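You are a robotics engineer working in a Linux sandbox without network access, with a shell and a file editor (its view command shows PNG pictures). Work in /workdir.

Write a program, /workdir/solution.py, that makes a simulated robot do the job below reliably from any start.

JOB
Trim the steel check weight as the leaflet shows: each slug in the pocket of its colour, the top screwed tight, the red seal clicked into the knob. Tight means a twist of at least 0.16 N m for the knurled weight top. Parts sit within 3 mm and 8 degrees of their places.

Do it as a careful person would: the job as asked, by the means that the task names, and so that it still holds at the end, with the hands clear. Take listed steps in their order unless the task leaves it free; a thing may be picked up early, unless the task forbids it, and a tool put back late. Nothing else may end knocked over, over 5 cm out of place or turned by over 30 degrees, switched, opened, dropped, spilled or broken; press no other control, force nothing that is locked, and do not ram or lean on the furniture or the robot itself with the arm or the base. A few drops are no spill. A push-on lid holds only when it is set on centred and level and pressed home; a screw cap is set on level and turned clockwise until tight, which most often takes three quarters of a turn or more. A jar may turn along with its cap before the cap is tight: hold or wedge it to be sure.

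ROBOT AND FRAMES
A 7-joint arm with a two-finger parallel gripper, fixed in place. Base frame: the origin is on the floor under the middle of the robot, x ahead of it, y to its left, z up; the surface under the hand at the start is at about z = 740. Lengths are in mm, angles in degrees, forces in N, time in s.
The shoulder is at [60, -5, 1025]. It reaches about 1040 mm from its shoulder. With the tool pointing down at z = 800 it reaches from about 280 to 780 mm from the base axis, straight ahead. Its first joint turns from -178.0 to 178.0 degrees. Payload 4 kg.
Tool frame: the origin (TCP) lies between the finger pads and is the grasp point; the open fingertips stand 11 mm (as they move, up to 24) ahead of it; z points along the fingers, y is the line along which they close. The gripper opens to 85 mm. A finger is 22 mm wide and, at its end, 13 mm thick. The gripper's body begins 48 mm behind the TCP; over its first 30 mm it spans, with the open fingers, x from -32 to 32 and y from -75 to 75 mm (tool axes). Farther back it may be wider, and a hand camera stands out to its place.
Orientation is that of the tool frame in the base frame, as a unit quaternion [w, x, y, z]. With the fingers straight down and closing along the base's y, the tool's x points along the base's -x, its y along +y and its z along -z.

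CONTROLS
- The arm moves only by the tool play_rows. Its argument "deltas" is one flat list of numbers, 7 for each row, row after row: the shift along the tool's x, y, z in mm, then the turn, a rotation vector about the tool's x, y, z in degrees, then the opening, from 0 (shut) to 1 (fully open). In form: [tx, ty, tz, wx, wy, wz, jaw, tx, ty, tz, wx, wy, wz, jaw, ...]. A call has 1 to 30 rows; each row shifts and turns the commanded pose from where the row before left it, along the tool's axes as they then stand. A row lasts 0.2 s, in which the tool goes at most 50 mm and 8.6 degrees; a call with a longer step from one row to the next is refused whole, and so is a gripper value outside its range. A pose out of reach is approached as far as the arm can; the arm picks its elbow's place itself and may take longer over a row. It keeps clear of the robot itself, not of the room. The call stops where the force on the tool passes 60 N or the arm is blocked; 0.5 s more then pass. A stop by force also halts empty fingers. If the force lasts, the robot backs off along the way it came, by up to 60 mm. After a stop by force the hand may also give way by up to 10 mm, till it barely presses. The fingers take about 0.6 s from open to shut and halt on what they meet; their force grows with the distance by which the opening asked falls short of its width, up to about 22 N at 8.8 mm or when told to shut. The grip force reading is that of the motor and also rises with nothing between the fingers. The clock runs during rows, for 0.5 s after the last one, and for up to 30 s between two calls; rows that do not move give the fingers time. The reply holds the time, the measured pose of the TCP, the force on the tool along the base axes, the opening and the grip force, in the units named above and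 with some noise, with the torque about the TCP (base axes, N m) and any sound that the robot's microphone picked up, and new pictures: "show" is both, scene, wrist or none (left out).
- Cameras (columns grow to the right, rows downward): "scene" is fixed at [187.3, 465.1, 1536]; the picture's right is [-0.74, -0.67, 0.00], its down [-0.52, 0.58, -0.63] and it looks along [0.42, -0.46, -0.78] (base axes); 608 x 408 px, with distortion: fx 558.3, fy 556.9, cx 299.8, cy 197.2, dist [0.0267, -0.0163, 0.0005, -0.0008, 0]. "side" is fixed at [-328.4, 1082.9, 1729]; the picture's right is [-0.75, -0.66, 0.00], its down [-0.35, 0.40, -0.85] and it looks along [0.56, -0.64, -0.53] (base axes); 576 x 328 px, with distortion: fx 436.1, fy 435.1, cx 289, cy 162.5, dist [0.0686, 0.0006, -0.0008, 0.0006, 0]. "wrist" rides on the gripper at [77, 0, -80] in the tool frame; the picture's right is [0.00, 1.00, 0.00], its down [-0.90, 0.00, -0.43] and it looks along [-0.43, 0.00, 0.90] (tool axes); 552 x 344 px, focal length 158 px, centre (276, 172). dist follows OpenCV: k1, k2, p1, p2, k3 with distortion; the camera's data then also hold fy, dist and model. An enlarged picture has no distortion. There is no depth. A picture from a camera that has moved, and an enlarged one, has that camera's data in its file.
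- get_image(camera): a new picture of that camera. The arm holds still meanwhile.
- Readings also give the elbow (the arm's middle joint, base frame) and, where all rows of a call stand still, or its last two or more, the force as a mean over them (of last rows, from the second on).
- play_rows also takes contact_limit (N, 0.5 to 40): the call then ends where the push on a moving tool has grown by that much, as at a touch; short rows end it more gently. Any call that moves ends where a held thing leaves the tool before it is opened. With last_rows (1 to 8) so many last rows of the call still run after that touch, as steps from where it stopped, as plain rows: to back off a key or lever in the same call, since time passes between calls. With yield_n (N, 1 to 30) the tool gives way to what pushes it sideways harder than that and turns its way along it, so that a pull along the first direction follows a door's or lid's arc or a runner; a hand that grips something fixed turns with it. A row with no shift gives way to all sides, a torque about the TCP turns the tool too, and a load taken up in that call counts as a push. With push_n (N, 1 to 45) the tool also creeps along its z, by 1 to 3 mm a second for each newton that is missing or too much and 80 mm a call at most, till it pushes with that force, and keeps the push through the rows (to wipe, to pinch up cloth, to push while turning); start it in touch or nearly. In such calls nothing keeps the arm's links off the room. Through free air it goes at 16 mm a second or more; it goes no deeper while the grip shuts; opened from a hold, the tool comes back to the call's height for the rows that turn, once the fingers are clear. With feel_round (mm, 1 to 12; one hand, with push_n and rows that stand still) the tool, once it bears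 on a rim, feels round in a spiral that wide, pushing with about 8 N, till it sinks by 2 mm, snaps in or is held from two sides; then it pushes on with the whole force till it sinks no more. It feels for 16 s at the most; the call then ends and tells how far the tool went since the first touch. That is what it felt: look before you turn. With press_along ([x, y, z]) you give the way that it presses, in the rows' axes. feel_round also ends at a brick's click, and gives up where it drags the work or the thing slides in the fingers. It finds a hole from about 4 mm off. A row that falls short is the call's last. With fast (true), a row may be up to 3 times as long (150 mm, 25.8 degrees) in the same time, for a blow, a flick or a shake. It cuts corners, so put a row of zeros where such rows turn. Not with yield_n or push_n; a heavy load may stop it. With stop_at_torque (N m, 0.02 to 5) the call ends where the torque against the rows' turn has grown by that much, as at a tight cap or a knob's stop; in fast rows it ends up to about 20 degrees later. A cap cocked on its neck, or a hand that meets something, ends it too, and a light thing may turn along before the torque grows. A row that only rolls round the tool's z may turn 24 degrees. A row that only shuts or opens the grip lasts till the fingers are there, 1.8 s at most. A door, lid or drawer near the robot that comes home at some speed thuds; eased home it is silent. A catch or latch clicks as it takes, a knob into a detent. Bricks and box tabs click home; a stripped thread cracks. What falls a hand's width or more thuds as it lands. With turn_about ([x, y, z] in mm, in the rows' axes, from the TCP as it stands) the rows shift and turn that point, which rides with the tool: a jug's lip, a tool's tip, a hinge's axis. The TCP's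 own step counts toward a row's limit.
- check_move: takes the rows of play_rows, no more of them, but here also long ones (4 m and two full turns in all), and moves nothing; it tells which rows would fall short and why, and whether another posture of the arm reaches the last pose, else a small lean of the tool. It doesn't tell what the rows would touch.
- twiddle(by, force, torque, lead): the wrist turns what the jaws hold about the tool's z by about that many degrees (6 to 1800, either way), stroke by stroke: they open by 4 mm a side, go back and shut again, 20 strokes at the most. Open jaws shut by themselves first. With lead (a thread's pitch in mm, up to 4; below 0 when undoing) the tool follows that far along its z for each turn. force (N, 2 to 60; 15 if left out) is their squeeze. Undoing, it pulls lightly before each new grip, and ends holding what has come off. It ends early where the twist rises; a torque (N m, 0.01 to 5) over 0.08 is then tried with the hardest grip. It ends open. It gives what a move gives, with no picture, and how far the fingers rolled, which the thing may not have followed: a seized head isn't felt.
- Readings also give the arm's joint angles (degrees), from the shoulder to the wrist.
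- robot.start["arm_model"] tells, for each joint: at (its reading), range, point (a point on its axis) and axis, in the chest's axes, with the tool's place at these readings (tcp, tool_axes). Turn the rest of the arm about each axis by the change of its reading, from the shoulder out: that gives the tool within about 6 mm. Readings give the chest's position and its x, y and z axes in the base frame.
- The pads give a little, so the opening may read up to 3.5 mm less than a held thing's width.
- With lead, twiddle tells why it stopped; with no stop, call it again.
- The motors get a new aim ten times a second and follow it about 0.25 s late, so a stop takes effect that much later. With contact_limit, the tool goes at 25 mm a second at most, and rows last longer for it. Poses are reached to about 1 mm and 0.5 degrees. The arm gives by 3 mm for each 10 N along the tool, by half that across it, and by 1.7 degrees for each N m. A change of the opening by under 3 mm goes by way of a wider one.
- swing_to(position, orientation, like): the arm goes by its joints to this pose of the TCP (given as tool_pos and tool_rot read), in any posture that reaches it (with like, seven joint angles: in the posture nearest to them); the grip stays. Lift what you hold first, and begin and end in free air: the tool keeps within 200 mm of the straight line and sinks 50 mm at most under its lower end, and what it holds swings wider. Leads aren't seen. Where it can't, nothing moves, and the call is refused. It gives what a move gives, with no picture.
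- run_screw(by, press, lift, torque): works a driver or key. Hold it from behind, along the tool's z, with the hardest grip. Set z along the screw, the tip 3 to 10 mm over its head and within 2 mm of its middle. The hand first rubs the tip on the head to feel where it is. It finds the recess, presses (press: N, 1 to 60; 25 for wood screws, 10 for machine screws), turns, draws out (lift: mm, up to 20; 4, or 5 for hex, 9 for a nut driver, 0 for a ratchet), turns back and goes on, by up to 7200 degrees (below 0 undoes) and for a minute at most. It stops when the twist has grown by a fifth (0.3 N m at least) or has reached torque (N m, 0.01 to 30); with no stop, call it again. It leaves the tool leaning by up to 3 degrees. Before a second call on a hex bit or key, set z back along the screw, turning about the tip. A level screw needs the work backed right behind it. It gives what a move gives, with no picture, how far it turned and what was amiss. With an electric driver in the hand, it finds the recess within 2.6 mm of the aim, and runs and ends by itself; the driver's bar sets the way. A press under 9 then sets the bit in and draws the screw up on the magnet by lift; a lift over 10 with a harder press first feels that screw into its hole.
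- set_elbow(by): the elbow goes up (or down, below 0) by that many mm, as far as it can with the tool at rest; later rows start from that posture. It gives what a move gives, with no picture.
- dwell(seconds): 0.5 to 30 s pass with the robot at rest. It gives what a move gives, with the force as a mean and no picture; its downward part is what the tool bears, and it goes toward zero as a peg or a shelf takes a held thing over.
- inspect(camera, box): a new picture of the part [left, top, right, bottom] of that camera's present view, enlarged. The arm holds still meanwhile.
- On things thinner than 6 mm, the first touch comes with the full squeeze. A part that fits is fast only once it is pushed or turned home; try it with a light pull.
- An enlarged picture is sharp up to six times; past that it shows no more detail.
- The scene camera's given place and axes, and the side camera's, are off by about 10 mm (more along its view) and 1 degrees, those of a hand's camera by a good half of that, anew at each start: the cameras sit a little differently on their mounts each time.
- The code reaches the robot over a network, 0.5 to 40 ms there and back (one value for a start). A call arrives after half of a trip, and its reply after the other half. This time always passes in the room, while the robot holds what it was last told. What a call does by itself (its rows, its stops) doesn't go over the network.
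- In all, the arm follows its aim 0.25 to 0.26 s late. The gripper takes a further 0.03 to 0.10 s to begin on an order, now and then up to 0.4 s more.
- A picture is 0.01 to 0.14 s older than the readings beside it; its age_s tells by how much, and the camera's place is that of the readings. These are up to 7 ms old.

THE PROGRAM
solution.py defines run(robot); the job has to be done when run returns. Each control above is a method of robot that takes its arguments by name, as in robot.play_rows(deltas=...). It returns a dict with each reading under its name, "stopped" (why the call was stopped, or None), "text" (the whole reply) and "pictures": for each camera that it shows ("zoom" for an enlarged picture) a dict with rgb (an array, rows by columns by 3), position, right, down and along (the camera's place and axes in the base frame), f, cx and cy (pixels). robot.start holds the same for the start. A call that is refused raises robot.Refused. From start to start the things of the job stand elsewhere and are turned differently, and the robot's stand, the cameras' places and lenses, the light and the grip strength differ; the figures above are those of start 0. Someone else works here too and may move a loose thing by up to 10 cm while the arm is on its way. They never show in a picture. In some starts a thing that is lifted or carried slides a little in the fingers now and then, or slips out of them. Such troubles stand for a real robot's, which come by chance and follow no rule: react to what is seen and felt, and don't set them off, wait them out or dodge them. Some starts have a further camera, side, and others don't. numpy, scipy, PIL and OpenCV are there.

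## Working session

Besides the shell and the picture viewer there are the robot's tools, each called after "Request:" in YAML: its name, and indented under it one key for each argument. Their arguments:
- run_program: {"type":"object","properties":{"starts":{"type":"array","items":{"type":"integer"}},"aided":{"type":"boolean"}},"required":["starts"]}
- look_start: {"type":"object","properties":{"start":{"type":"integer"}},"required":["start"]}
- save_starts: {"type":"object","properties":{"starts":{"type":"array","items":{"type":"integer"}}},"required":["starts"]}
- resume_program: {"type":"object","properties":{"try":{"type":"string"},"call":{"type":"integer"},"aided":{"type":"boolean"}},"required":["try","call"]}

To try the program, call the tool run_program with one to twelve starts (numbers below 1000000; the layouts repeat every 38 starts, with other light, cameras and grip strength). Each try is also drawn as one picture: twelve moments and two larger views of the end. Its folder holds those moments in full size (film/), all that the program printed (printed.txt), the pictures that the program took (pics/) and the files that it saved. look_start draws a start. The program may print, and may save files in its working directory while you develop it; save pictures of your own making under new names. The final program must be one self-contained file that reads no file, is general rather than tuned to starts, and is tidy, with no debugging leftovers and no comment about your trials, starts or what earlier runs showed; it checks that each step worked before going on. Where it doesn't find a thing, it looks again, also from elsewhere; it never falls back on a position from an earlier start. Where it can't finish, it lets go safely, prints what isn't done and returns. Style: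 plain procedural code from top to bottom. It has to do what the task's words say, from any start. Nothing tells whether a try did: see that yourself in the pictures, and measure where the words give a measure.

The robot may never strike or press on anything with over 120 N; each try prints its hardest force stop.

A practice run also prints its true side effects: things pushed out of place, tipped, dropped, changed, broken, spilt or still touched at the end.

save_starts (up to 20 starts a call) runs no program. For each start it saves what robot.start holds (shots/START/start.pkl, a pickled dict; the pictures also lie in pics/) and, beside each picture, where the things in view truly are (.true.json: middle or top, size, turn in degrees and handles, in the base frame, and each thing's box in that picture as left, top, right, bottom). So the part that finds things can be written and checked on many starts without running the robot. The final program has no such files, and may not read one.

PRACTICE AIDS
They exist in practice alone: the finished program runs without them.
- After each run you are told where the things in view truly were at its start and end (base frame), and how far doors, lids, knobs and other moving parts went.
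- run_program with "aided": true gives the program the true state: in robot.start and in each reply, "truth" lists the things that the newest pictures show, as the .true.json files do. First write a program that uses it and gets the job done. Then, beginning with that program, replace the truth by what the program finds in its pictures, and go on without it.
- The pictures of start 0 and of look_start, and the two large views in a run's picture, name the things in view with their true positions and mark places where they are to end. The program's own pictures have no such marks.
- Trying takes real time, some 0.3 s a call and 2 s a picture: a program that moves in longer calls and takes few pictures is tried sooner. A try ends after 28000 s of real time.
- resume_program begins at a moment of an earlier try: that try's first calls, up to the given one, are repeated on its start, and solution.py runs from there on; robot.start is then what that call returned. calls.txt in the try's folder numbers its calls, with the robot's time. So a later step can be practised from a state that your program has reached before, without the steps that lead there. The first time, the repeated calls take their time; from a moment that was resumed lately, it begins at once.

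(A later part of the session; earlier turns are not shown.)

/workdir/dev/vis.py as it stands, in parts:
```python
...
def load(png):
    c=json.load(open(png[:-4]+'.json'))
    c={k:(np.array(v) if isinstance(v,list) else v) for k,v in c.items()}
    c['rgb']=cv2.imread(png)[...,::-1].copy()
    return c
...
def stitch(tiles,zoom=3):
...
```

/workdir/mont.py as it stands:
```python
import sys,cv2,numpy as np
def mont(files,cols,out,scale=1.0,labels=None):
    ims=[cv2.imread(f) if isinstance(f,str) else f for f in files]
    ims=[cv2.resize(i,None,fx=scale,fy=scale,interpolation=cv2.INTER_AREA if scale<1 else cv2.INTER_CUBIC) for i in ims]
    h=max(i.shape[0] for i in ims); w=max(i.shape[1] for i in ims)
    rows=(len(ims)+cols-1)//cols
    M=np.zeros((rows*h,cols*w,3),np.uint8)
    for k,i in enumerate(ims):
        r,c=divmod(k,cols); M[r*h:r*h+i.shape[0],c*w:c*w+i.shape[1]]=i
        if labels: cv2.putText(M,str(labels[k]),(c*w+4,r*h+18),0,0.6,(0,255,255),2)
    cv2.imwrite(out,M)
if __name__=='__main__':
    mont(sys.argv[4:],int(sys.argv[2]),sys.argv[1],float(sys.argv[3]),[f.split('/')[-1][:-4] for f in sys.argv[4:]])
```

View /workdir/v/a.png

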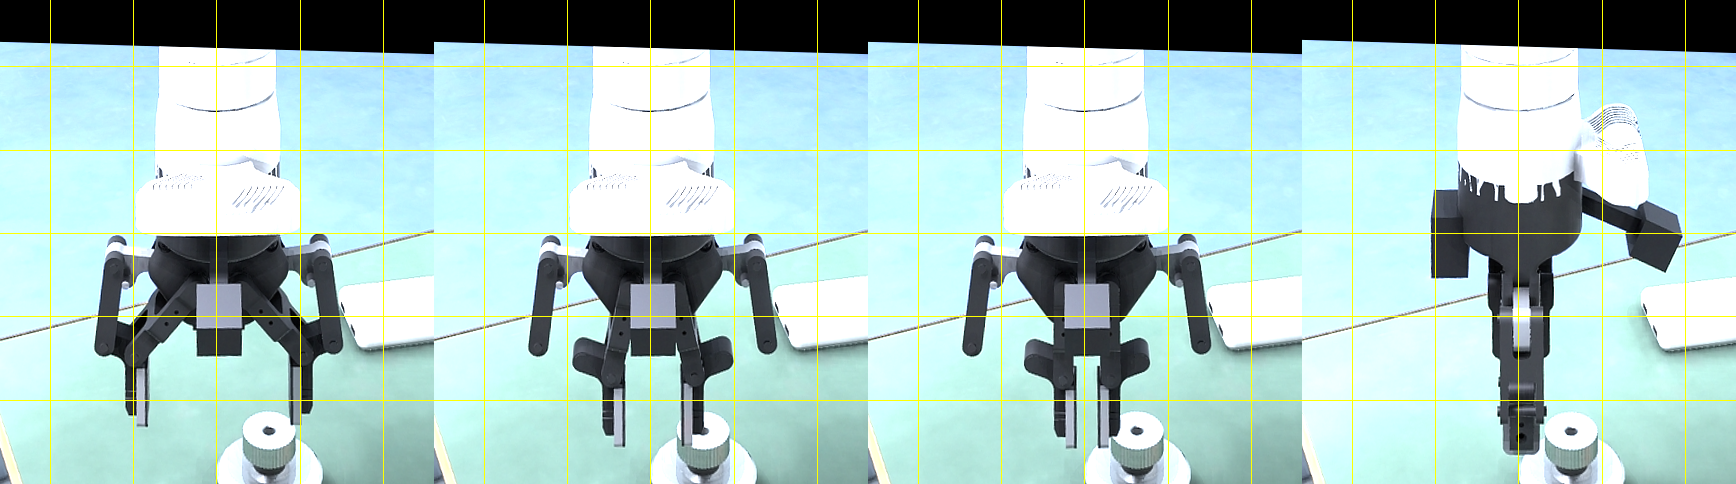

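```bash
cd /workdir; mkdir -p src; cat > src/a_head.py <<'E'
"""Trim the steel check weight: slugs into their pockets, top screwed tight, seal clicked in.

Lengths are in mm, angles in degrees. A hand pose is [x, y, z, heading, lean]: the heading is
that of the camera's side of the hand, and a positive lean tips the fingers towards it.
A part is a dict with its name, the middle of its foot and its axis from foot to head.
"""
import cv2
import numpy as np
from scipy.optimize import least_squares, minimize
from scipy.spatial.transform import Rotation

UP = np.array([0.0, 0.0, 1.0])
TABLE_GUESS = 740.0
FULL_OPENING = 85.0

# Every part is a stack of cylinders along its axis: (from, to, radius).
SLUG_RADIUS = {"red": 9.5, "green": 8.0, "blue": 6.5, "yellow": 5.5}
SHAPES = {name: [(0, 28, radius)] for name, radius in SLUG_RADIUS.items()}
SHAPES["seal"] = [(0, 7, 4), (7, 17, 8)]
SHAPES["top"] = [(0, 30, 36), (30, 42, 11), (42, 56, 18)]
SHAPES["body"] = [(0, 82, 45), (82, 96, 30)]
BODY_HEIGHT = 96.0
POCKET_CIRCLE = 17.0
RING_OFFSET = 1.75

arm = {}
bench = {}


class Trouble(Exception):
    """A step did not work out; the message says what was seen or felt."""


def unit(vector):
    return vector / np.linalg.norm(vector)


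def level(heading):
    """Horizontal unit vector(s) with this heading."""
    angle = np.radians(heading)
    return np.stack([np.cos(angle), np.sin(angle), 0 * angle], -1)


def heading_of(vector):
    return np.degrees(np.arctan2(vector[1], vector[0]))


def wrap(angle):
    return (angle + 180.0) % 360.0 - 180.0


def turned(rotation_vector):
    return Rotation.from_rotvec(rotation_vector, degrees=True).as_matrix()


E
cat > src/b_arm.py <<'E'
# ---------------------------------------------------------------- moving the arm

def frame(pose):
    """The tool's axes, as columns, at a hand pose."""
    ahead = level(pose[3])
    lean = np.radians(pose[4])
    x = ahead * np.cos(lean) + UP * np.sin(lean)
    z = ahead * np.sin(lean) - UP * np.cos(lean)
    return np.column_stack([x, [ahead[1], -ahead[0], 0.0], z])


def shifted(pose, shift):
    return np.concatenate([pose[:3] + shift, pose[3:]])


def tip_reach(opening):
    """How far the fingertips stand ahead of the TCP at this opening."""
    return np.interp(opening, [0, 20, 35, 50, 65, 85], [24.0, 24.0, 23.0, 21.0, 18.0, 11.0])


def learn_arm(start):
    """Take the shoulder's place and the lengths of the links from the arm's model."""
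    model = start["arm_model"]
    points = np.array(model["point"])
    arm["shoulder"] = np.array(start["chest position"]) + [points[0][0], points[0][1], points[1][2]]
    ends = [points[1], points[3], points[5], np.array(model["tcp"])]
    arm["links"] = np.linalg.norm(np.diff(ends, axis=0), axis=1)


def joints_for(pose):
    """Joint angles with the elbow up, or None where the pose is not within easy reach."""
    upper, fore, hand = arm["links"]
    axes = frame(pose)
    reach = pose[:3] - hand * axes[:, 2] - arm["shoulder"]
    span = np.linalg.norm(reach)
    if not 300 < span < upper + fore - 4 or np.hypot(*reach[:2]) < 200:
        return None
    bearing = heading_of(reach)
    elbow = np.arccos((span ** 2 - upper ** 2 - fore ** 2) / (2 * upper * fore))
    shoulder = np.arccos(reach[2] / span) - np.arctan2(fore * np.sin(elbow), upper + fore * np.cos(elbow))
    forearm = level(bearing) * np.sin(shoulder + elbow) + UP * np.cos(shoulder + elbow)
    side = level(bearing + 90)
    hinge = np.cross(forearm, axes[:, 2])
    bend = np.degrees(np.arccos(forearm @ axes[:, 2]))
    twist = -np.degrees(np.arctan2(np.cross(side, hinge) @ forearm, side @ hinge))
    roll = np.degrees(np.arctan2(np.cross(hinge, axes[:, 1]) @ axes[:, 2], -hinge @ axes[:, 1]))
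    if not 15 < bend < 112 or abs(twist) > 100 or abs(roll) > 160 or abs(bearing) > 168:
        return None
    return [bearing, np.degrees(shoulder), 0.0, np.degrees(elbow), twist, bend, roll]


def note(reply):
    """Keep the readings of a reply."""
    w, x, y, z = reply["tool_rot"]
    arm.update(reply=reply, at=np.array(reply["tool_pos"], float), width=reply["grip_width"],
               axes=Rotation.from_quat([x, y, z, w]).as_matrix())
    return reply


def take_stock():
    """After a stop, go on from where the tool really is."""
    x, y, z = arm["axes"].T
    heading = arm["pose"][3] + wrap(heading_of(y) + 90 - arm["pose"][3])
    lean = np.degrees(np.arctan2(x[2], -z[2]))
    arm.update(pose=np.array([*arm["at"], heading, lean]), aim=arm["axes"], doubt=2.0)


def between(start, end, step, turn):
    """Evenly spaced poses after start up to end."""
    change = end - start
    count = max(np.linalg.norm(change[:3]) / step, np.linalg.norm(change[3:]) / turn, 1)
    return np.linspace(start, end, int(np.ceil(count)) + 1)[1:]


def play(poses, **options):
    """Take the hand through these poses; return why it stopped, or None."""
    for first in range(0, len(poses), 30):
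        deltas = []
        for pose in poses[first:first + 30]:
            axes = frame(pose)
            deltas += [*arm["aim"].T @ (pose[:3] - arm["pose"][:3]),
                       *Rotation.from_matrix(arm["aim"].T @ axes).as_rotvec(degrees=True),
                       arm["opening"] / FULL_OPENING]
            arm.update(pose=np.array(pose, float), aim=axes)
        reply = note(arm["robot"].play_rows(deltas=[float(value) for value in deltas], **options))
        if reply["stopped"] or "push_n" in options or np.linalg.norm(arm["at"] - arm["pose"][:3]) > 9:
            take_stock()
            return reply["stopped"] or ("pushed" if "push_n" in options else "fell short")
    return None


def move(pose, step=30.0, turn=8.0, **options):
    """A straight move and a moment of rest; return why it stopped, or None."""
    length = np.linalg.norm(pose[:3] - arm["pose"][:3])
    stopped = play([*between(arm["pose"], pose, step, turn), pose], **options)
    if not stopped and length > 0.1:
        # The readings scatter about the commanded place, so they correct the belief in it.
        scatter = (0.45 + 0.03 * length) ** 2
        gain = arm["doubt"] / (arm["doubt"] + scatter)
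        arm["pose"][:3] += gain * (arm["at"] - arm["pose"][:3])
        arm["doubt"] = (1 - gain) * arm["doubt"] + 0.002
    return stopped


def set_jaws(opening):
    arm["opening"] = float(np.clip(opening, 0, FULL_OPENING))
    play([arm["pose"]] * 3)


def swing(pose):
    """Go to a pose by the joints, into the posture with the elbow up."""
    x, y, z, w = Rotation.from_matrix(frame(pose)).as_quat()
    reply = note(arm["robot"].swing_to(position=[float(value) for value in pose[:3]],
                                       orientation=[float(value) for value in (w, x, y, z)],
                                       like=[float(value) for value in joints_for(pose)]))
    arm.update(pose=np.array(pose, float), aim=frame(pose), doubt=0.02)
    if reply["stopped"]:
        take_stock()
        raise Trouble("the arm was stopped on its way: " + reply["stopped"])
    note(arm["robot"].dwell(seconds=0.5))


E
cat > src/c_pics.py <<'E'
# ---------------------------------------------------------------- pictures

def placed(picture, mount=None):
    """Where the hand camera really stood for a picture, and its axes as columns."""
    mount = arm["mount"] if mount is None else mount
    given = np.column_stack([picture["right"], picture["down"], picture["along"]])
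    return picture["position"] + given @ mount[:3], given @ turned(mount[3:])


def calibrated(picture):
    eye, axes = placed(picture)
    return dict(picture, eye=eye, axes=axes)


def project(picture, points):
    local = (np.asarray(points, float) - picture["eye"]) @ picture["axes"]
    return local[..., :2] / np.maximum(local[..., 2:], 1e-3) * picture["f"] + [picture["cx"], picture["cy"]]


def on_plane(picture, pixel, height):
    """The point at this height that shows at a pixel."""
    ray = picture["axes"] @ [pixel[0] - picture["cx"], pixel[1] - picture["cy"], picture["f"]]
    return picture["eye"] + ray * (height - picture["eye"][2]) / ray[2]


def sample(picture, layer, points):
    """The values of a layer of the picture where a 2-D array of points shows; 0 outside it."""
    pixels = np.clip(project(picture, points), -9999, 9999).astype(np.float32)
    return cv2.remap(layer.astype(np.float32), pixels[..., 0], pixels[..., 1], cv2.INTER_LINEAR)


def plane_grid(middle, half, pitch):
    steps = np.arange(-half, half + pitch / 2, pitch)
    x, y = np.meshgrid(steps, steps)
    return np.stack([x, y, 0 * x], -1) + middle


def learn_camera(start):
    """Keep the hand camera's lens and its given place on the tool."""
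    picture = start["pictures"]["wrist"]
    given = np.column_stack([picture["right"], picture["down"], picture["along"]])
    arm["lens"] = {key: picture[key] for key in ("f", "cx", "cy")}
    arm["size"] = np.array(picture["rgb"].shape[1::-1])
    arm["camera"] = arm["axes"].T @ (picture["position"] - arm["at"]), arm["axes"].T @ given
    arm["mount"] = np.zeros(6)


def camera_at(position, axes):
    """The hand camera's view, without a picture, with the tool at this place."""
    offset, given = arm["camera"]
    right, down, along = (axes @ given).T
    return calibrated(dict(arm["lens"], position=position + axes @ offset, right=right, down=down, along=along))


def enlarge(box):
    return calibrated(arm["robot"].inspect(camera="wrist", box=[int(edge) for edge in box])["pictures"]["zoom"])


def close_up(point, radius):
    """An enlarged picture of what lies within this radius of a point."""
    view = camera_at(arm["at"], arm["axes"])
    depth = max((point - view["eye"]) @ view["axes"][:, 2], 40.0)
    half = np.minimum(max(radius * view["f"] / depth, 22) * arm["size"] / arm["size"][1], arm["size"] / 2)
    middle = np.clip(project(view, point), half, arm["size"] - half)
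    return enlarge([*(middle - half), *(middle + half)])


def panorama():
    """The view ahead of the fingers, put together from enlarged tiles."""
    zoom = 3
    width, height = arm["size"]
    rgb = np.zeros((int(0.7 * zoom * height), zoom * width, 3), np.uint8)
    lens = {key: zoom * value for key, value in arm["lens"].items()}
    for top in (0.0, 0.33 * height):
        for left in (0.0, 0.32 * width, 0.64 * width):
            tile = enlarge([left, top, left + 0.36 * width, top + 0.36 * height])
            scale = lens["f"] / tile["f"]
            warp = np.array([[scale, 0, lens["cx"] - scale * tile["cx"]], [0, scale, lens["cy"] - scale * tile["cy"]]])
            cv2.warpAffine(tile["rgb"], warp, rgb.shape[1::-1], dst=rgb, borderMode=cv2.BORDER_TRANSPARENT)
    return dict(tile, rgb=rgb, **lens)


def tints(rgb):
    """How strongly each pixel shows each of the four colours, whatever its brightness."""
    red, green, blue = np.moveaxis(rgb.astype(np.float32), -1, 0)
    scale = np.maximum(np.maximum(red, green), blue) + 15
    return {"red": (red - np.maximum(green, blue)) / scale, "green": (green - np.maximum(red, blue)) / scale,
            "blue": (blue - np.maximum(red, green)) / scale, "yellow": (np.minimum(red, green) - blue) / scale}


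E
cat > src/d_body.py <<'E'
# ---------------------------------------------------------------- the body and the camera's mount

def spot_pockets(picture, middle, half):
    """The four coloured rings within half of a point, roughly, or None."""
    grid = plane_grid(middle, half, 1.0)
    colours = tints(sample(picture, picture["rgb"], grid))
    steps = np.arange(-20, 21)
    circle = (abs(np.hypot(*np.meshgrid(steps, steps)) - POCKET_CIRCLE) < 1.5).astype(np.uint8)
    ringness, pattern = {}, 1.0
    for name, radius in SLUG_RADIUS.items():
        contrasts = []
        for way in level(np.arange(12) * 30.0):
            on, outside, inside = (cv2.warpAffine(colours[name], np.column_stack([np.eye(2), -way[:2] * (radius + out)]),
                                                  grid.shape[:2]) for out in (RING_OFFSET, 4.7, -1.8))
            contrasts.append(on - np.maximum(outside, inside))
        ringness[name] = np.sort(contrasts, axis=0)[2:8].mean(0)
        pattern = pattern * np.maximum(cv2.dilate(ringness[name], circle), 1e-4)
    best = np.unravel_index(pattern.argmax(), pattern.shape)
    print("DBG pattern", pattern[best] ** 0.25, np.where(np.linalg.norm(grid - grid[best], axis=-1) > 45, pattern, 0).max() ** 0.25)
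    if pattern[best] ** 0.25 < 0.025:
        return None
    near = abs(np.linalg.norm(grid - grid[best], axis=-1) - POCKET_CIRCLE) < 2.5
    pockets = {name: grid[near][ringness[name][near].argmax()] for name in SLUG_RADIUS}
    centre = np.mean(list(pockets.values()), axis=0)
    if any(abs(np.linalg.norm(pocket - centre) - POCKET_CIRCLE) > 3 for pocket in pockets.values()):
        return None
    return pockets


def fit_ring(picture, name, middle):
    """The exact middle of a pocket's coloured ring near a point, or None."""
    colour = tints(picture["rgb"])[name]
    ways = level(np.arange(72) * 5.0)
    for span in (3.0, 1.5):
        radii = SLUG_RADIUS[name] + RING_OFFSET + np.arange(-span, span + 0.01, 0.05)
        profiles = sample(picture, colour, middle + ways[:, None] * radii[:, None])
        peak = profiles.max(1)
        floor = np.maximum(profiles[:, 0], profiles[:, -1])
        seen = peak - floor > 0.1
        if seen.sum() < 36:
            return None
        weight = np.maximum(profiles - (peak + floor)[:, None] / 2, 0)[seen]
        found = middle + ways[seen] * ((weight * radii).sum(1) / weight.sum(1))[:, None]
        fit = least_squares(lambda c: np.hypot(*(found[:, :2] - c[:2]).T) - c[2], [*middle[:2], radii.mean()],
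                            loss="cauchy", f_scale=0.1)
        middle = np.array([*fit.x[:2], middle[2]])
    arm["dbg_ring"] = fit.x[2] - SLUG_RADIUS[name], np.median(abs(fit.fun)), seen.sum()
    return middle if abs(fit.x[2] - radii.mean()) < 0.8 and np.median(abs(fit.fun)) < 0.15 else None


E
cat > t.py <<'E'
import pickle,glob,time
exec(''.join(open(f).read() for f in sorted(glob.glob('src/[a-d]_*.py'))))
import sys; sys.path.insert(0,'dev')
from vis import stitch
np.set_printoptions(suppress=True,linewidth=200,precision=1)
arm['mount']=np.zeros(6)
for n in (3,6,9,13,25,29,32,36):
    tr,o=pickle.load(open(f'/workdir/runs/006_start{n}/log.pkl','rb'))
    b=calibrated(stitch([r['pictures']['zoom'] for r in o[1:]]))
    t=time.time()
    p=spot_pockets(b,np.array([*b['eye'][:2],836]),400)
    c=np.mean(list(p.values()),axis=0)
    print(n,c,{k:round(heading_of(v-c)) for k,v in p.items()},time.time()-t)
s=pickle.load(open('shots/0/start.pkl','rb')); learn_arm(s); print(arm['shoulder'],arm['links'])
for pose,q in (([510.8,97.3,1080,10.8,15],[5.0,10.5,-8.7,90.5,2.3,64.3,-3.4]),([500,60,880,109,0],[5.5,29.2,-3.2,101.1,2.3,49.8,101.8]),([559,-122.9,960,-90,-50],[-40.1,51.9,-9.1,62.6,-33.4,95.9,-51.8]),([461,289.6,960,90,-50],[64.0,60.6,33.9,47.9,9.2,109.7,53.7])):
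    print(np.array(joints_for(np.array(pose))),q)
E
python3 t.py
```

```text
DBG pattern 0.22913297 0.0065687518
3 [638.4  88.2 836. ] {'red': 45, 'green': -135, 'blue': -45, 'yellow': 135} 1.0424702167510986
DBG pattern 0.27073178 0.00818279
6 [588.1  85.5 836. ] {'red': 46, 'green': -134, 'blue': -46, 'yellow': 134} 0.9169259071350098
DBG pattern 0.24553643 0.008610649
9 [ 518.9 -326.9  836. ] {'red': -1, 'green': -179, 'blue': -90, 'yellow': 90} 0.9110085964202881
DBG pattern 0.28074187 0.008317762
13 [639.3 142.2 836. ] {'red': 44, 'green': -134, 'blue': -46, 'yellow': 133} 0.9016692638397217
DBG pattern 0.28758088 0.007787867
25 [365.8 485.8 836. ] {'red': 135, 'green': -45, 'blue': 45, 'yellow': -135} 0.9137580394744873
DBG pattern 0.2931449 0.0044598454
29 [ 131.9 -688.4  836. ] {'red': -45, 'green': 135, 'blue': -135, 'yellow': 45} 0.9043920040130615
DBG pattern 0.23757882 0.007510127
32 [679.4 195.3 836. ] {'red': 45, 'green': -135, 'blue': -45, 'yellow': 135} 0.9158377647399902
DBG pattern 0.28435314 0.007916074
36 [ 187.8 -638.   836. ] {'red': -46, 'green': 136, 'blue': -134, 'yellow': 47} 0.9201838970184326
[  60.2   -0.2 1024.7] [420.8 314.4 309.5]
[12.5  9.9  0.  91.1  0.5 64.  -1.9] [5.0, 10.5, -8.7, 90.5, 2.3, 64.3, -3.4]
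[  7.8  29.    0.  101.3   0.   49.7 101.2] [5.5, 29.2, -3.2, 101.1, 2.3, 49.8, 101.8]
[-35.8  51.3   0.   62.9 -38.9  98.3 -48.4] [-40.1, 51.9, -9.1, 62.6, -33.4, 95.9, -51.8]
None [64.0, 60.6, 33.9, 47.9, 9.2, 109.7, 53.7]
```

```bash
cd /workdir; cat >> src/d_body.py <<'E'
def measure_pockets(pockets):
    """Look closely at the body; return the picture and the rings that it shows well."""
    centre = np.mean(list(pockets.values()), axis=0)
    picture = close_up(centre, 48)
    rough = spot_pockets(picture, centre, 50) or pockets
    rings = {name: fit_ring(picture, name, rough[name]) for name in pockets}
    return picture, {name: ring for name, ring in rings.items() if ring is not None}


def calibrate(pockets):
    """See the rings from several sides; solve for their places and for the camera's mount."""
    centre = np.mean(list(pockets.values()), axis=0)
    outward = heading_of(centre - arm["shoulder"])
    sightings = []
    for turn, lean, distance in ((0, 15, 190), (0, 35, 65), (55, 25, 80), (110, 0, 65), (-110, 0, 65), (-55, 25, 80), (0, 0, 60)):
        pose = np.array([*centre - 20 * level(outward), outward + turn, lean])
        pose[:3] -= distance * frame(pose)[:, 2]
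        if joints_for(pose) is None:
            continue
        travel(pose)
        picture, rings = measure_pockets(pockets)
        print("DBG ring", len(rings), arm["dbg_ring"])
        sightings += [(picture, list(pockets).index(name), project(picture, ring)) for name, ring in rings.items()]
    if len(sightings) < 14:
        raise Trouble("the pockets could not be seen from enough sides")

    def misses(unknown):
        result = []
        for picture, index, pixel in sightings:
            eye, axes = placed(picture, unknown[:6])
            seen = on_plane(dict(picture, eye=eye, axes=axes), pixel, unknown[6])
            result += list(seen[:2] - unknown[7 + 2 * index:9 + 2 * index])
        return np.concatenate([result, 0.01 * unknown[:3], 0.1 * unknown[3:6]])

    guess = np.concatenate([arm["mount"], centre[2:], *[pocket[:2] for pocket in pockets.values()]])
    fit = least_squares(misses, guess, loss="soft_l1", f_scale=0.3)
    print("DBG calib", fit.x.round(2), np.std(fit.fun[:-6]), abs(fit.fun).max())
    if np.median(abs(fit.fun)) > 0.4:
        raise Trouble("the views of the pockets do not agree")
    arm["mount"] = fit.x[:6]
    return {name: np.array([*fit.x[7 + 2 * index:9 + 2 * index], fit.x[6]]) for index, name in enumerate(pockets)}


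E
cat > dev/p1.py <<'E'
import pickle
def travel(pose):
    s=move(pose)
    if s: print('STOP',s)
def begin(robot):
    arm.update(robot=robot,opening=85.0)
    note(robot.start); learn_arm(robot.start); learn_camera(robot.start)
    c=robot.start['pictures']['scene']
    aim=c['position']+c['along']*(760-c['position'][2])/c['along'][2]
    b=heading_of(aim)
    swing(np.array([*(520*level(b))[:2],1080,b,15]))
    pan=panorama()
    pockets=spot_pockets(pan,np.array([*pan['eye'][:2],836]),400)
    pockets=calibrate(pockets)
    c=np.mean(list(pockets.values()),axis=0)
    print('centre',c.round(2),[np.linalg.norm(p-c).round(2) for p in pockets.values()])
    bench.update(pockets=pockets,centre=c,table=c[2]-96)
    return pan
def run(robot):
    pan=begin(robot); c=bench['centre']
    out=dict(pans=[pan],close=[],bench=dict(bench),mount=arm['mount'])
    b=heading_of(c-arm['shoulder'])
    travel(np.array([*(c-110*level(b))[:2],1050,b,20]))
    out['pans'].append(panorama())
    T={t['name']:t for t in robot.get_image(camera='wrist')['truth']}
    out['truth']=T
    for k,(n,t) in enumerate(T.items()):
        if not('tipped' in n or 'seal' in n or 'weight top' in n): continue
        P=np.array(t['centre'])
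        if np.linalg.norm(P[:2])>800: continue
        b=heading_of(P-arm['shoulder'])
        pose=np.array([*P,b+[-50,50,0][k%3],10]); pose[:3]-=frame(pose)[:,2]*(115 if 'top' in n else 105)
        if joints_for(pose) is None: continue
        travel(np.array([*arm['pose'][:2],920,*arm['pose'][3:]])); travel(np.array([*pose[:2],920,*pose[3:]])); travel(pose)
        out['close'].append((n,close_up(P,60 if 'top' in n else 32)))
    travel(np.array([*arm['pose'][:2],950,*arm['pose'][3:]]))
    pickle.dump(out,open('log.pkl','wb'))
    print('.'*3000)
E
cat src/[a-d]_*.py dev/p1.py > solution.py
```

```text
(no output)
```

Request:
run_program:
  starts: [6,25,30,32,46,62]
  aided: true

```text
start 6: the program ran to its end; ended at 66 s after 53 calls; force stops 0; side effects: none; picture: runs/010_start6/film.png
truly, at the start (base frame, mm): red tipped slug middle [460.0, 117.0, 754.0], turned 161.0 degrees; blue tipped slug middle [564.0, 178.0, 754.0], turned 67.0 degrees; green tipped slug middle [512.0, 351.0, 754.0], turned -63.0 degrees; yellow tipped slug middle [640.0, 177.0, 754.0], turned 34.0 degrees; knurled weight top middle [564.0, -28.0, 768.0], turned 117.0 degrees; red seal middle [655.0, 81.0, 748.0], turned -77.0 degrees; slug holder middle [595.0, 240.0, 747.0], turned -90.0 degrees; check weight body middle [585.0, 90.0, 788.0], turned -90.0 degrees; pan carrier middle [525.0, 455.0, 748.0], turned -85.0 degrees; round pan middle [690.0, 445.0, 753.0], turned 0.0 degrees
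truly, at the end (base frame, mm): red tipped slug middle [460.0, 117.0, 754.0], turned 161.0 degrees; blue tipped slug middle [564.0, 178.0, 754.0], turned 67.0 degrees; green tipped slug middle [512.0, 351.0, 754.0], turned -63.0 degrees; yellow tipped slug middle [640.0, 177.0, 754.0], turned 34.0 degrees; knurled weight top middle [564.0, -28.0, 768.0], turned 117.0 degrees; red seal middle [655.0, 81.0, 748.0], turned -77.0 degrees; check weight body middle [585.0, 90.0, 788.0], turned -90.0 degrees; check weight leaflet middle [850.0, 45.0, 873.0], turned -88.0 degrees; slug holder middle [595.0, 240.0, 747.0], turned -90.0 degrees; power bank middle [775.0, -250.0, 748.0], turned -78.0 degrees; round pan middle [690.0, 445.0, 753.0], turned 0.0 degrees; pan carrier middle [525.0, 455.0, 748.0], turned -85.0 degrees; sticky notes middle [1030.0, 100.0, 745.0], turned -85.0 degrees
...........................................................................................................................................................................................................................................................................................................................................................................................................................................................................................................................................................................................................................................................................................................................................................................................................................................................................................................................................................................................................................................................................................................................................................................................................................................................................................................................................................................................................................................................................................................................................................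........................................................................................................................................................................................................................................................................................................................................................................................................................................................................................................................................................................................................................................................................................................................................................................................................................................................................................................................................................................................................................................

start 25: the program ran to its end; ended at 68 s after 53 calls; force stops 0; side effects: none; picture: runs/010_start25/film.png
truly, at the start (base frame, mm): red tipped slug middle [339.0, 579.0, 754.0], turned 83.0 degrees; blue tipped slug middle [258.0, 433.0, 747.0], turned -95.0 degrees; green tipped slug middle [282.0, 396.0, 754.0], turned 9.0 degrees; yellow tipped slug middle [496.0, 478.0, 754.0], turned 27.0 degrees; knurled weight top middle [513.0, 397.0, 768.0], turned -27.0 degrees; red seal middle [118.0, 595.0, 748.0], turned 168.0 degrees
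truly, at the end (base frame, mm): red tipped slug middle [339.0, 579.0, 754.0], turned 83.0 degrees; blue tipped slug middle [258.0, 433.0, 747.0], turned -95.0 degrees; green tipped slug middle [282.0, 396.0, 754.0], turned 9.0 degrees; yellow tipped slug middle [496.0, 478.0, 754.0], turned 27.0 degrees; knurled weight top middle [513.0, 397.0, 768.0], turned -27.0 degrees; red seal middle [118.0, 595.0, 748.0], turned 168.0 degrees; round pan middle [5.0, 590.0, 753.0], turned 90.0 degrees; slug holder middle [212.0, 484.0, 747.0], turned -9.0 degrees; pan carrier middle [-5.0, 425.0, 748.0], turned 5.0 degrees; check weight body middle [360.0, 485.0, 788.0], turned 0.0 degrees; display module middle [-152.0, 620.0, 751.0], turned 0.0 degrees; check weight leaflet middle [391.0, 757.0, 873.0], turned -4.0 degrees; magnifying glass middle [60.0, 845.0, 749.0], turned 97.0 degrees; pan pad middle [-235.0, 621.0, 749.0], turned 0.0 degrees; balance base middle [-230.0, 465.0, 768.0], turned 0.0 degrees; balance leaflet middle [-230.0, 804.0, 873.0], turned 0.0 degrees
.................................................................................................................................................................................................................................................................................................................................................................................................................................................................................................................................................................................................................................................................................................................................................................................................................................................................................................................................................................................................................................................................................................................................................................................................................................................................................................................................................................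..................................................................................................................................................................................................................................................................................................................................................................................................................................................................................................................................................................................................................................................................................................................................................................................................................................................................................................................................................................................................................................................................................................................................................................................................................................

start 30: the program ran to its end; ended at 61 s after 49 calls; force stops 0; side effects: none; picture: runs/010_start30/film.png
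truly, at the start (base frame, mm): red tipped slug middle [624.0, 110.0, 754.0], turned 117.0 degrees; blue tipped slug middle [640.0, 228.0, 754.0], turned 66.0 degrees; green tipped slug middle [609.0, 160.0, 754.0], turned -16.0 degrees; yellow tipped slug middle [826.0, 139.0, 754.0], turned -113.0 degrees; knurled weight top middle [762.0, 5.0, 768.0], turned -145.0 degrees; red seal middle [686.0, 278.0, 748.0], turned -139.0 degrees; check weight body middle [735.0, 190.0, 788.0], turned -90.0 degrees
truly, at the end (base frame, mm): red tipped slug middle [624.0, 110.0, 754.0], turned 117.0 degrees; blue tipped slug middle [640.0, 228.0, 754.0], turned 66.0 degrees; green tipped slug middle [609.0, 160.0, 754.0], turned -16.0 degrees; yellow tipped slug middle [826.0, 139.0, 754.0], turned -113.0 degrees; knurled weight top middle [762.0, 5.0, 768.0], turned -145.0 degrees; red seal middle [686.0, 278.0, 748.0], turned -139.0 degrees; check weight body middle [735.0, 190.0, 788.0], turned -90.0 degrees; slug holder middle [745.0, 340.0, 747.0], turned -90.0 degrees; pan carrier middle [675.0, 555.0, 748.0], turned -85.0 degrees; check weight leaflet middle [1004.0, 151.0, 873.0], turned -92.0 degrees; round pan middle [840.0, 545.0, 753.0], turned 0.0 degrees
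................................................................................................................................................................................................................................................................................................................................................................................................................................................................................................................................................................................................................................................................................................................................................................................................................................................................................................................................................................................................................................................................................................................................................................................................................................................................................................................................................................................................................................................................................................................................................................................................................................................................................................................................................................................................................................................................................................................................................................................................................................................................................................................................................................................................................................................................................................................................................................................................................................................................................................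...................................................................................................

start 32: the program ran to its end; ended at 63 s after 53 calls; force stops 0; side effects: none; picture: runs/010_start32/film.png
truly, at the start (base frame, mm): red tipped slug middle [699.0, 278.0, 754.0], turned 9.0 degrees; blue tipped slug middle [737.0, 68.0, 754.0], turned -180.0 degrees; green tipped slug middle [581.0, 150.0, 754.0], turned 72.0 degrees; yellow tipped slug middle [583.0, 94.0, 754.0], turned -66.0 degrees; knurled weight top middle [592.0, 17.0, 768.0], turned -18.0 degrees; red seal middle [531.0, 139.0, 748.0], turned 38.0 degrees
truly, at the end (base frame, mm): red tipped slug middle [699.0, 278.0, 754.0], turned 9.0 degrees; blue tipped slug middle [737.0, 68.0, 754.0], turned -180.0 degrees; green tipped slug middle [581.0, 150.0, 754.0], turned 72.0 degrees; yellow tipped slug middle [583.0, 94.0, 754.0], turned -66.0 degrees; knurled weight top middle [592.0, 17.0, 768.0], turned -18.0 degrees; red seal middle [531.0, 139.0, 748.0], turned 38.0 degrees; check weight body middle [685.0, 190.0, 788.0], turned -90.0 degrees; slug holder middle [695.0, 340.0, 747.0], turned -90.0 degrees; check weight leaflet middle [929.0, 159.0, 873.0], turned -90.0 degrees
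................................................................................................................................................................................................................................................................................................................................................................................................................................................................................................................................................................................................................................................................................................................................................................................................................................................................................................................................................................................................................................................................................................................................................................................................................................................................................................................................................................................................................................................................................................................................................................................................................................................................................................................................................................................................................................................................................................................................................................................................................................................................................................................................................................................................................................................................................................................................................................................................................................................................................................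...................................................................................................

start 46: the program ran to its end; ended at 64 s after 53 calls; force stops 0; side effects: none; picture: runs/010_start46/film.png
truly, at the start (base frame, mm): red tipped slug middle [463.0, 212.0, 754.0], turned -140.0 degrees; blue tipped slug middle [517.0, 280.0, 754.0], turned -135.0 degrees; green tipped slug middle [697.0, 139.0, 754.0], turned 10.0 degrees; yellow tipped slug middle [713.0, 293.0, 754.0], turned 60.0 degrees; knurled weight top middle [564.0, -10.0, 768.0], turned 52.0 degrees; red seal middle [576.0, 98.0, 748.0], turned -24.0 degrees
truly, at the end (base frame, mm): red tipped slug middle [463.0, 212.0, 754.0], turned -140.0 degrees; blue tipped slug middle [517.0, 280.0, 754.0], turned -135.0 degrees; green tipped slug middle [697.0, 139.0, 754.0], turned 10.0 degrees; yellow tipped slug middle [713.0, 293.0, 754.0], turned 60.0 degrees; knurled weight top middle [564.0, -10.0, 768.0], turned 52.0 degrees; red seal middle [576.0, 98.0, 748.0], turned -24.0 degrees; check weight body middle [585.0, 190.0, 788.0], turned -90.0 degrees; slug holder middle [595.0, 340.0, 747.0], turned -90.0 degrees; check weight leaflet middle [869.0, 173.0, 873.0], turned -91.0 degrees; power bank middle [775.0, -150.0, 748.0], turned -78.0 degrees
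................................................................................................................................................................................................................................................................................................................................................................................................................................................................................................................................................................................................................................................................................................................................................................................................................................................................................................................................................................................................................................................................................................................................................................................................................................................................................................................................................................................................................................................................................................................................................................................................................................................................................................................................................................................................................................................................................................................................................................................................................................................................................................................................................................................................................................................................................................................................................................................................................................................................................................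...................................................................................................

start 62: the program ran to its end; ended at 66 s after 53 calls; force stops 0; side effects: none; picture: runs/010_start62/film.png
truly, at the start (base frame, mm): red tipped slug middle [535.0, 225.0, 754.0], turned -9.0 degrees; blue tipped slug middle [397.0, 372.0, 754.0], turned 17.0 degrees; green tipped slug middle [438.0, 97.0, 754.0], turned 60.0 degrees; yellow tipped slug middle [488.0, 244.0, 754.0], turned -129.0 degrees; knurled weight top middle [497.0, 13.0, 768.0], turned -154.0 degrees; red seal middle [510.0, -61.0, 748.0], turned 105.0 degrees; power bank middle [725.0, -200.0, 748.0], turned -78.0 degrees
truly, at the end (base frame, mm): red tipped slug middle [535.0, 225.0, 754.0], turned -9.0 degrees; blue tipped slug middle [397.0, 372.0, 754.0], turned 17.0 degrees; green tipped slug middle [438.0, 97.0, 754.0], turned 60.0 degrees; yellow tipped slug middle [488.0, 244.0, 754.0], turned -129.0 degrees; knurled weight top middle [497.0, 13.0, 768.0], turned -154.0 degrees; red seal middle [510.0, -61.0, 748.0], turned 105.0 degrees; check weight body middle [535.0, 140.0, 788.0], turned -90.0 degrees; check weight leaflet middle [777.0, 81.0, 873.0], turned -89.0 degrees; power bank middle [725.0, -200.0, 748.0], turned -78.0 degrees; slug holder middle [545.0, 290.0, 747.0], turned -90.0 degrees
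................................................................................................................................................................................................................................................................................................................................................................................................................................................................................................................................................................................................................................................................................................................................................................................................................................................................................................................................................................................................................................................................................................................................................................................................................................................................................................................................................................................................................................................................................................................................................................................................................................................................................................................................................................................................................................................................................................................................................................................................................................................................................................................................................................................................................................................................................................................................................................................................................................................................................................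...................................................................................................
```

```bash
cd /workdir; for s in 6 25 30 32 46 62; do grep -a -A1 "calib\|STOP" runs/010_start$s/printed.txt | tr '\n' ' ' | cut -c1-260; echo; grep -a centre runs/010_start$s/printed.txt| cut -c1-150; done; grep -a "DBG ring" runs/010_start6/printed.txt | cut -c1-120; python3 - <<'E'
import pickle,sys
sys.path.insert(0,'.')
from mont import mont
ims=[]
for s in (6,25,32,62):
    o=pickle.load(open(f'runs/010_start{s}/log.pkl','rb'))
    d=dict(o['close'])
    for n in ['red tipped slug','blue tipped slug','green tipped slug','yellow tipped slug','red seal','knurled weight top']:
        ims.append(d[n]['rgb'][:,76:476,::-1].copy())
mont(ims,6,'v/a.png',0.72)
E
```

```text
DBG calib [-4.4300e+00 -2.4300e+00 -7.3000e-01 -6.1000e-01  1.0000e-01 -6.9000e-01   8.3591e+02  5.9807e+02  1.0266e+02  5.7294e+02  7.6990e+01  5.9833e+02 

centre [585.5   89.83 835.91] [np.float64(17.96), np.float64(17.96), np.float64(17.95), np.float64(17.96)]
DBG calib [-6.6000e+00  5.6800e+00  4.7300e+00  6.2000e-01  5.0000e-01 -1.1200e+00   8.3577e+02  3.4602e+02  4.9778e+02  3.7189e+02  4.7321e+02  3.7124e+02 

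centre [358.95 485.49 835.77] [np.float64(17.84), np.float64(17.84), np.float64(17.83), np.float64(17.84)]
DBG calib [ 8.2000e-01  2.8200e+00  4.0800e+00  2.3000e-01 -2.3000e-01  1.9000e-01   8.3543e+02  7.4726e+02  2.0257e+02  7.2276e+02  1.7791e+02  7.4733e+02 

centre [735.01 190.23 835.43] [np.float64(17.38), np.float64(17.38), np.float64(17.36), np.float64(17.36)]
DBG calib [ 4.0200e+00 -4.3000e-01 -2.4300e+00  1.3000e-01 -6.0000e-02  5.5000e-01   8.3661e+02  6.9677e+02  2.0250e+02  6.7163e+02  1.7747e+02  6.9668e+02 

centre [684.2  189.98 836.61] [np.float64(17.74), np.float64(17.73), np.float64(17.72), np.float64(17.73)]
DBG calib [-6.6600e+00 -1.8600e+00 -5.1700e+00 -8.0000e-02 -2.0000e-01  4.2000e-01   8.3525e+02  5.9795e+02  2.0295e+02  5.7264e+02  1.7779e+02  5.9787e+02 

centre [585.29 190.38 835.25] [np.float64(17.84), np.float64(17.85), np.float64(17.85), np.float64(17.85)]
DBG calib [ 4.0300e+00  3.3200e+00 -1.9700e+00 -4.0000e-02  3.2000e-01  1.4800e+00   8.3568e+02  5.4800e+02  1.5207e+02  5.2240e+02  1.2777e+02  5.4733e+02 

centre [535.19 139.91 835.68] [np.float64(17.66), np.float64(17.64), np.float64(17.63), np.float64(17.63)]
DBG ring 4 (np.float64(1.9625208224447785), np.float64(0.014567569583928464), np.int64(72))
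DBG ring 4 (np.float64(1.9637286196995793), np.float64(0.011331038219102751), np.int64(72))
DBG ring 4 (np.float64(1.993062394447879), np.float64(0.016218412149728856), np.int64(72))
DBG ring 4 (np.float64(1.9723669888849802), np.float64(0.034892351559319135), np.int64(72))
DBG ring 4 (np.float64(2.0090417735411865), np.float64(0.011064457312567555), np.int64(72))
DBG ring 4 (np.float64(1.8281713007211007), np.float64(0.04311294326659665), np.int64(72))
```

View /workdir/v/a.png

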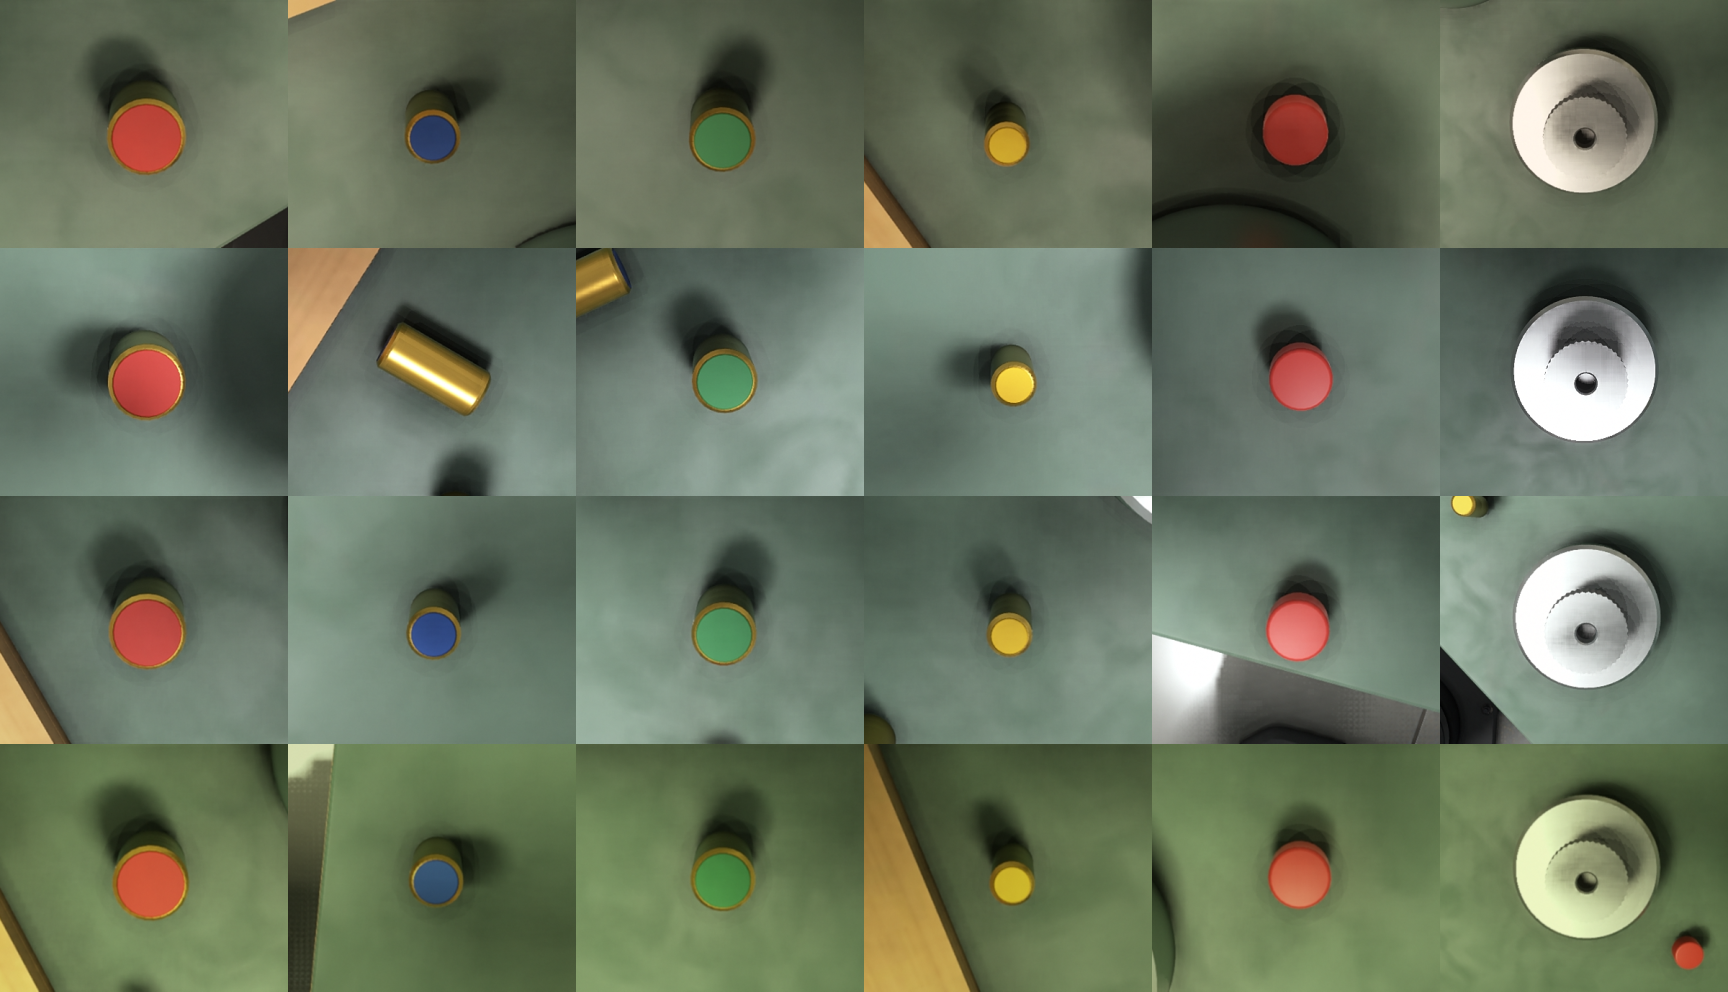

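```bash
cd /workdir; cat > t.py <<'E'
import pickle,glob,time
exec(''.join(open(f).read() for f in sorted(glob.glob('src/[a-d]_*.py'))).replace('print("DBG pattern"','str(("DBG pattern"').replace('.max() ** 0.25)','.max() ** 0.25))'))
import sys; sys.path.insert(0,'dev')
from vis import load
np.set_printoptions(suppress=True,linewidth=200,precision=2)
for n in (6,25,30,32,46,62):
    o=pickle.load(open(f'runs/010_start{n}/log.pkl','rb'))
    arm['mount']=o['mount']; pockets=o['bench']['pockets']
    fs=sorted(glob.glob(f'runs/010_start{n}/pics/*zoom.png'))[6:13]
    S=[]
    for f in fs:
        p=calibrated(load(f))
        for i,k in enumerate(pockets):
            r=fit_ring(p,k,pockets[k])
            if r is not None: S.append((p,i,project(p,r)))
    for mode in (0,1,2):
        def misses(u):
            res=[]
            for p,i,px in S:
                eye,axes=placed(p,u[:6])
                q=(px-[p['cx'],p['cy']])/p['f']
                q=q/(1+u[15]*(mode>0))*(1+u[16]*(mode>1)*(q@q))
                res+=list(on_plane(dict(p,eye=eye,axes=axes),q*p['f']+[p['cx'],p['cy']],u[6])[:2]-u[7+2*i:9+2*i])
            return np.concatenate([res,0.001*u[:6],0.001*u[15:]])
        g=np.concatenate([o['mount'],[836],*[v[:2] for v in pockets.values()],[0,0]])
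        fit=least_squares(misses,g)
        P=fit.x[7:15].reshape(4,2); c=P.mean(0)
        print(n,mode,len(S),fit.x[:7],c,np.linalg.norm(P-c,axis=1).mean().round(3),fit.x[15:]*100,'rms',np.std(fit.fun[:-8]).round(3))
E
python3 t.py
```

```text
6 0 24 [ -5.01  -2.44  -0.81  -0.62   0.28  -1.06 835.91] [585.46  89.95] 17.967 [0. 0.] rms 0.091
6 1 24 [ -5.26  -3.69   2.39  -1.04   0.35  -1.2  835.83] [585.6   90.07] 18.146 [-2.63  0.  ] rms 0.08
6 2 24 [ -5.24  -3.69   0.98  -1.03   0.34  -1.18 835.85] [585.63  90.07] 18.18 [-1.85  4.39] rms 0.078
25 0 24 [ -7.79   5.84   4.77   0.63   0.91  -2.03 835.79] [358.68 485.57] 17.837 [0. 0.] rms 0.05
25 1 24 [ -7.77   6.     4.48   0.68   0.9   -2.02 835.79] [358.68 485.55] 17.808 [0.32 0.  ] rms 0.05
25 2 24 [ -7.82   5.98   3.68   0.67   0.91  -2.04 835.8 ] [358.68 485.58] 17.842 [0.72 2.83] rms 0.049
30 0 24 [  1.37   2.97   5.58   0.29  -0.41   0.54 835.26] [734.85 190.05] 17.231 [0. 0.] rms 0.209
30 1 24 [  1.27   5.97   0.12   1.26  -0.37   0.52 835.32] [734.31 189.91] 16.727 [6.19 0.  ] rms 0.194
30 2 24 [  0.7    5.61   7.71   1.19  -0.18   0.1  835.22] [734.08 190.  ] 16.526 [  1.75 -23.44] rms 0.183
32 0 24 [  4.33  -0.4   -2.21   0.14  -0.16   0.76 836.58] [684.17 189.89] 17.712 [0. 0.] rms 0.115
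32 1 24 [  4.33  -0.05  -3.13   0.25  -0.16   0.77 836.6 ] [684.12 189.89] 17.67 [0.73 0.  ] rms 0.114
32 2 24 [  4.47  -0.14  -0.34   0.21  -0.22   0.87 836.56] [684.04 189.84] 17.596 [-0.93 -8.97] rms 0.109
46 0 24 [ -6.31  -1.9   -5.23  -0.08  -0.31   0.64 835.23] [585.35 190.3 ] 17.853 [0. 0.] rms 0.082
46 1 24 [ -6.12  -2.72  -3.27  -0.33  -0.38   0.76 835.19] [585.48 190.33] 17.961 [-1.61  0.  ] rms 0.078
46 2 24 [ -6.07  -2.7   -2.41  -0.33  -0.39   0.78 835.17] [585.46 190.3 ] 17.93 [-2.05 -2.8 ] rms 0.077
62 0 24 [  5.32   3.39  -1.51  -0.03  -0.12   2.37 835.59] [535.11 139.67] 17.604 [0. 0.] rms 0.129
62 1 24 [  5.56   4.59  -3.86   0.34  -0.22   2.56 835.66] [534.94 139.64] 17.425 [2.27 0.  ] rms 0.125
62 2 24 [  5.62   4.71  -2.09   0.38  -0.25   2.62 835.64] [534.87 139.64] 17.349 [ 1.51 -5.52] rms 0.124
```

```bash
cd /workdir; cat > t.py <<'E'
import pickle,glob,time
exec(''.join(open(f).read() for f in sorted(glob.glob('src/[a-d]_*.py'))))
import sys; sys.path.insert(0,'dev')
from vis import load
np.set_printoptions(suppress=True,linewidth=200,precision=3)
for n in (6,25,30,32,46,62):
    o=pickle.load(open(f'runs/010_start{n}/log.pkl','rb'))
    arm['mount']=o['mount']; pockets=o['bench']['pockets']
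    fs=sorted(glob.glob(f'runs/010_start{n}/pics/*zoom.png'))[6:12]
    A=[];H=[]
    for f in fs:
        p=calibrated(load(f)); rr=[];cs=[]
        for i,k in enumerate(pockets):
            r=fit_ring(p,k,pockets[k]); rr.append(arm['dbg_ring'][0]+SLUG_RADIUS[k]); cs.append(r)
        cs=np.array(cs); R=np.linalg.norm(cs-cs.mean(0),axis=1).mean()
        A.append(np.array(rr)/R); H.append(np.linalg.norm(p['eye']-cs.mean(0)))
    A=np.mean(A,0); k=np.polyfit(list(SLUG_RADIUS.values()),A,1)
    far=[]
    for p in o['pans']:
        p=calibrated(p); cs=[fit_ring(p,k_,spot) for k_,spot in spot_pockets(p,o['bench']['centre'],50).items()]
        if all(c is not None for c in cs): cs=np.array(cs); far.append((np.linalg.norm(cs-cs.mean(0),axis=1).mean().round(2),(cs.mean(0)-o['bench']['centre']).round(1)))
    print(n,A,'R',1/k[0],'off',k[1]/k[0],np.round(H),far)
E
python3 t.py | grep -v DBG
```

```text
6 [0.637 0.552 0.48  0.417] R 18.455278760296007 off 2.2501709373792442 [281. 179. 167. 171. 179. 152.] []
25 [0.638 0.554 0.482 0.418] R 18.523852023401805 off 2.31016271738631 [278. 175. 161. 163. 172. 148.] [(np.float64(17.85), array([0.3, 1.9, 0. ])), (np.float64(17.7), array([-0.7,  0.9,  0. ]))]
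30 [0.635 0.551 0.478 0.414] R 18.401456138350497 off 2.1860177986768368 [278. 174. 164. 165. 175. 147.] []
32 [0.638 0.552 0.48  0.418] R 18.50646938133512 off 2.2881068764719426 [282. 180. 174. 169. 182. 152.] [(np.float64(17.74), array([-0.7,  0.1,  0. ])), (np.float64(17.65), array([-0. ,  0.6,  0. ]))]
46 [0.639 0.555 0.482 0.418] R 18.468680394471146 off 2.29435114320259 [285. 186. 174. 176. 183. 157.] [(np.float64(17.86), array([-0.5, -0.4,  0. ]))]
62 [0.635 0.551 0.477 0.415] R 18.428122177655485 off 2.198124080954882 [284. 181. 172. 167. 181. 156.] []
```

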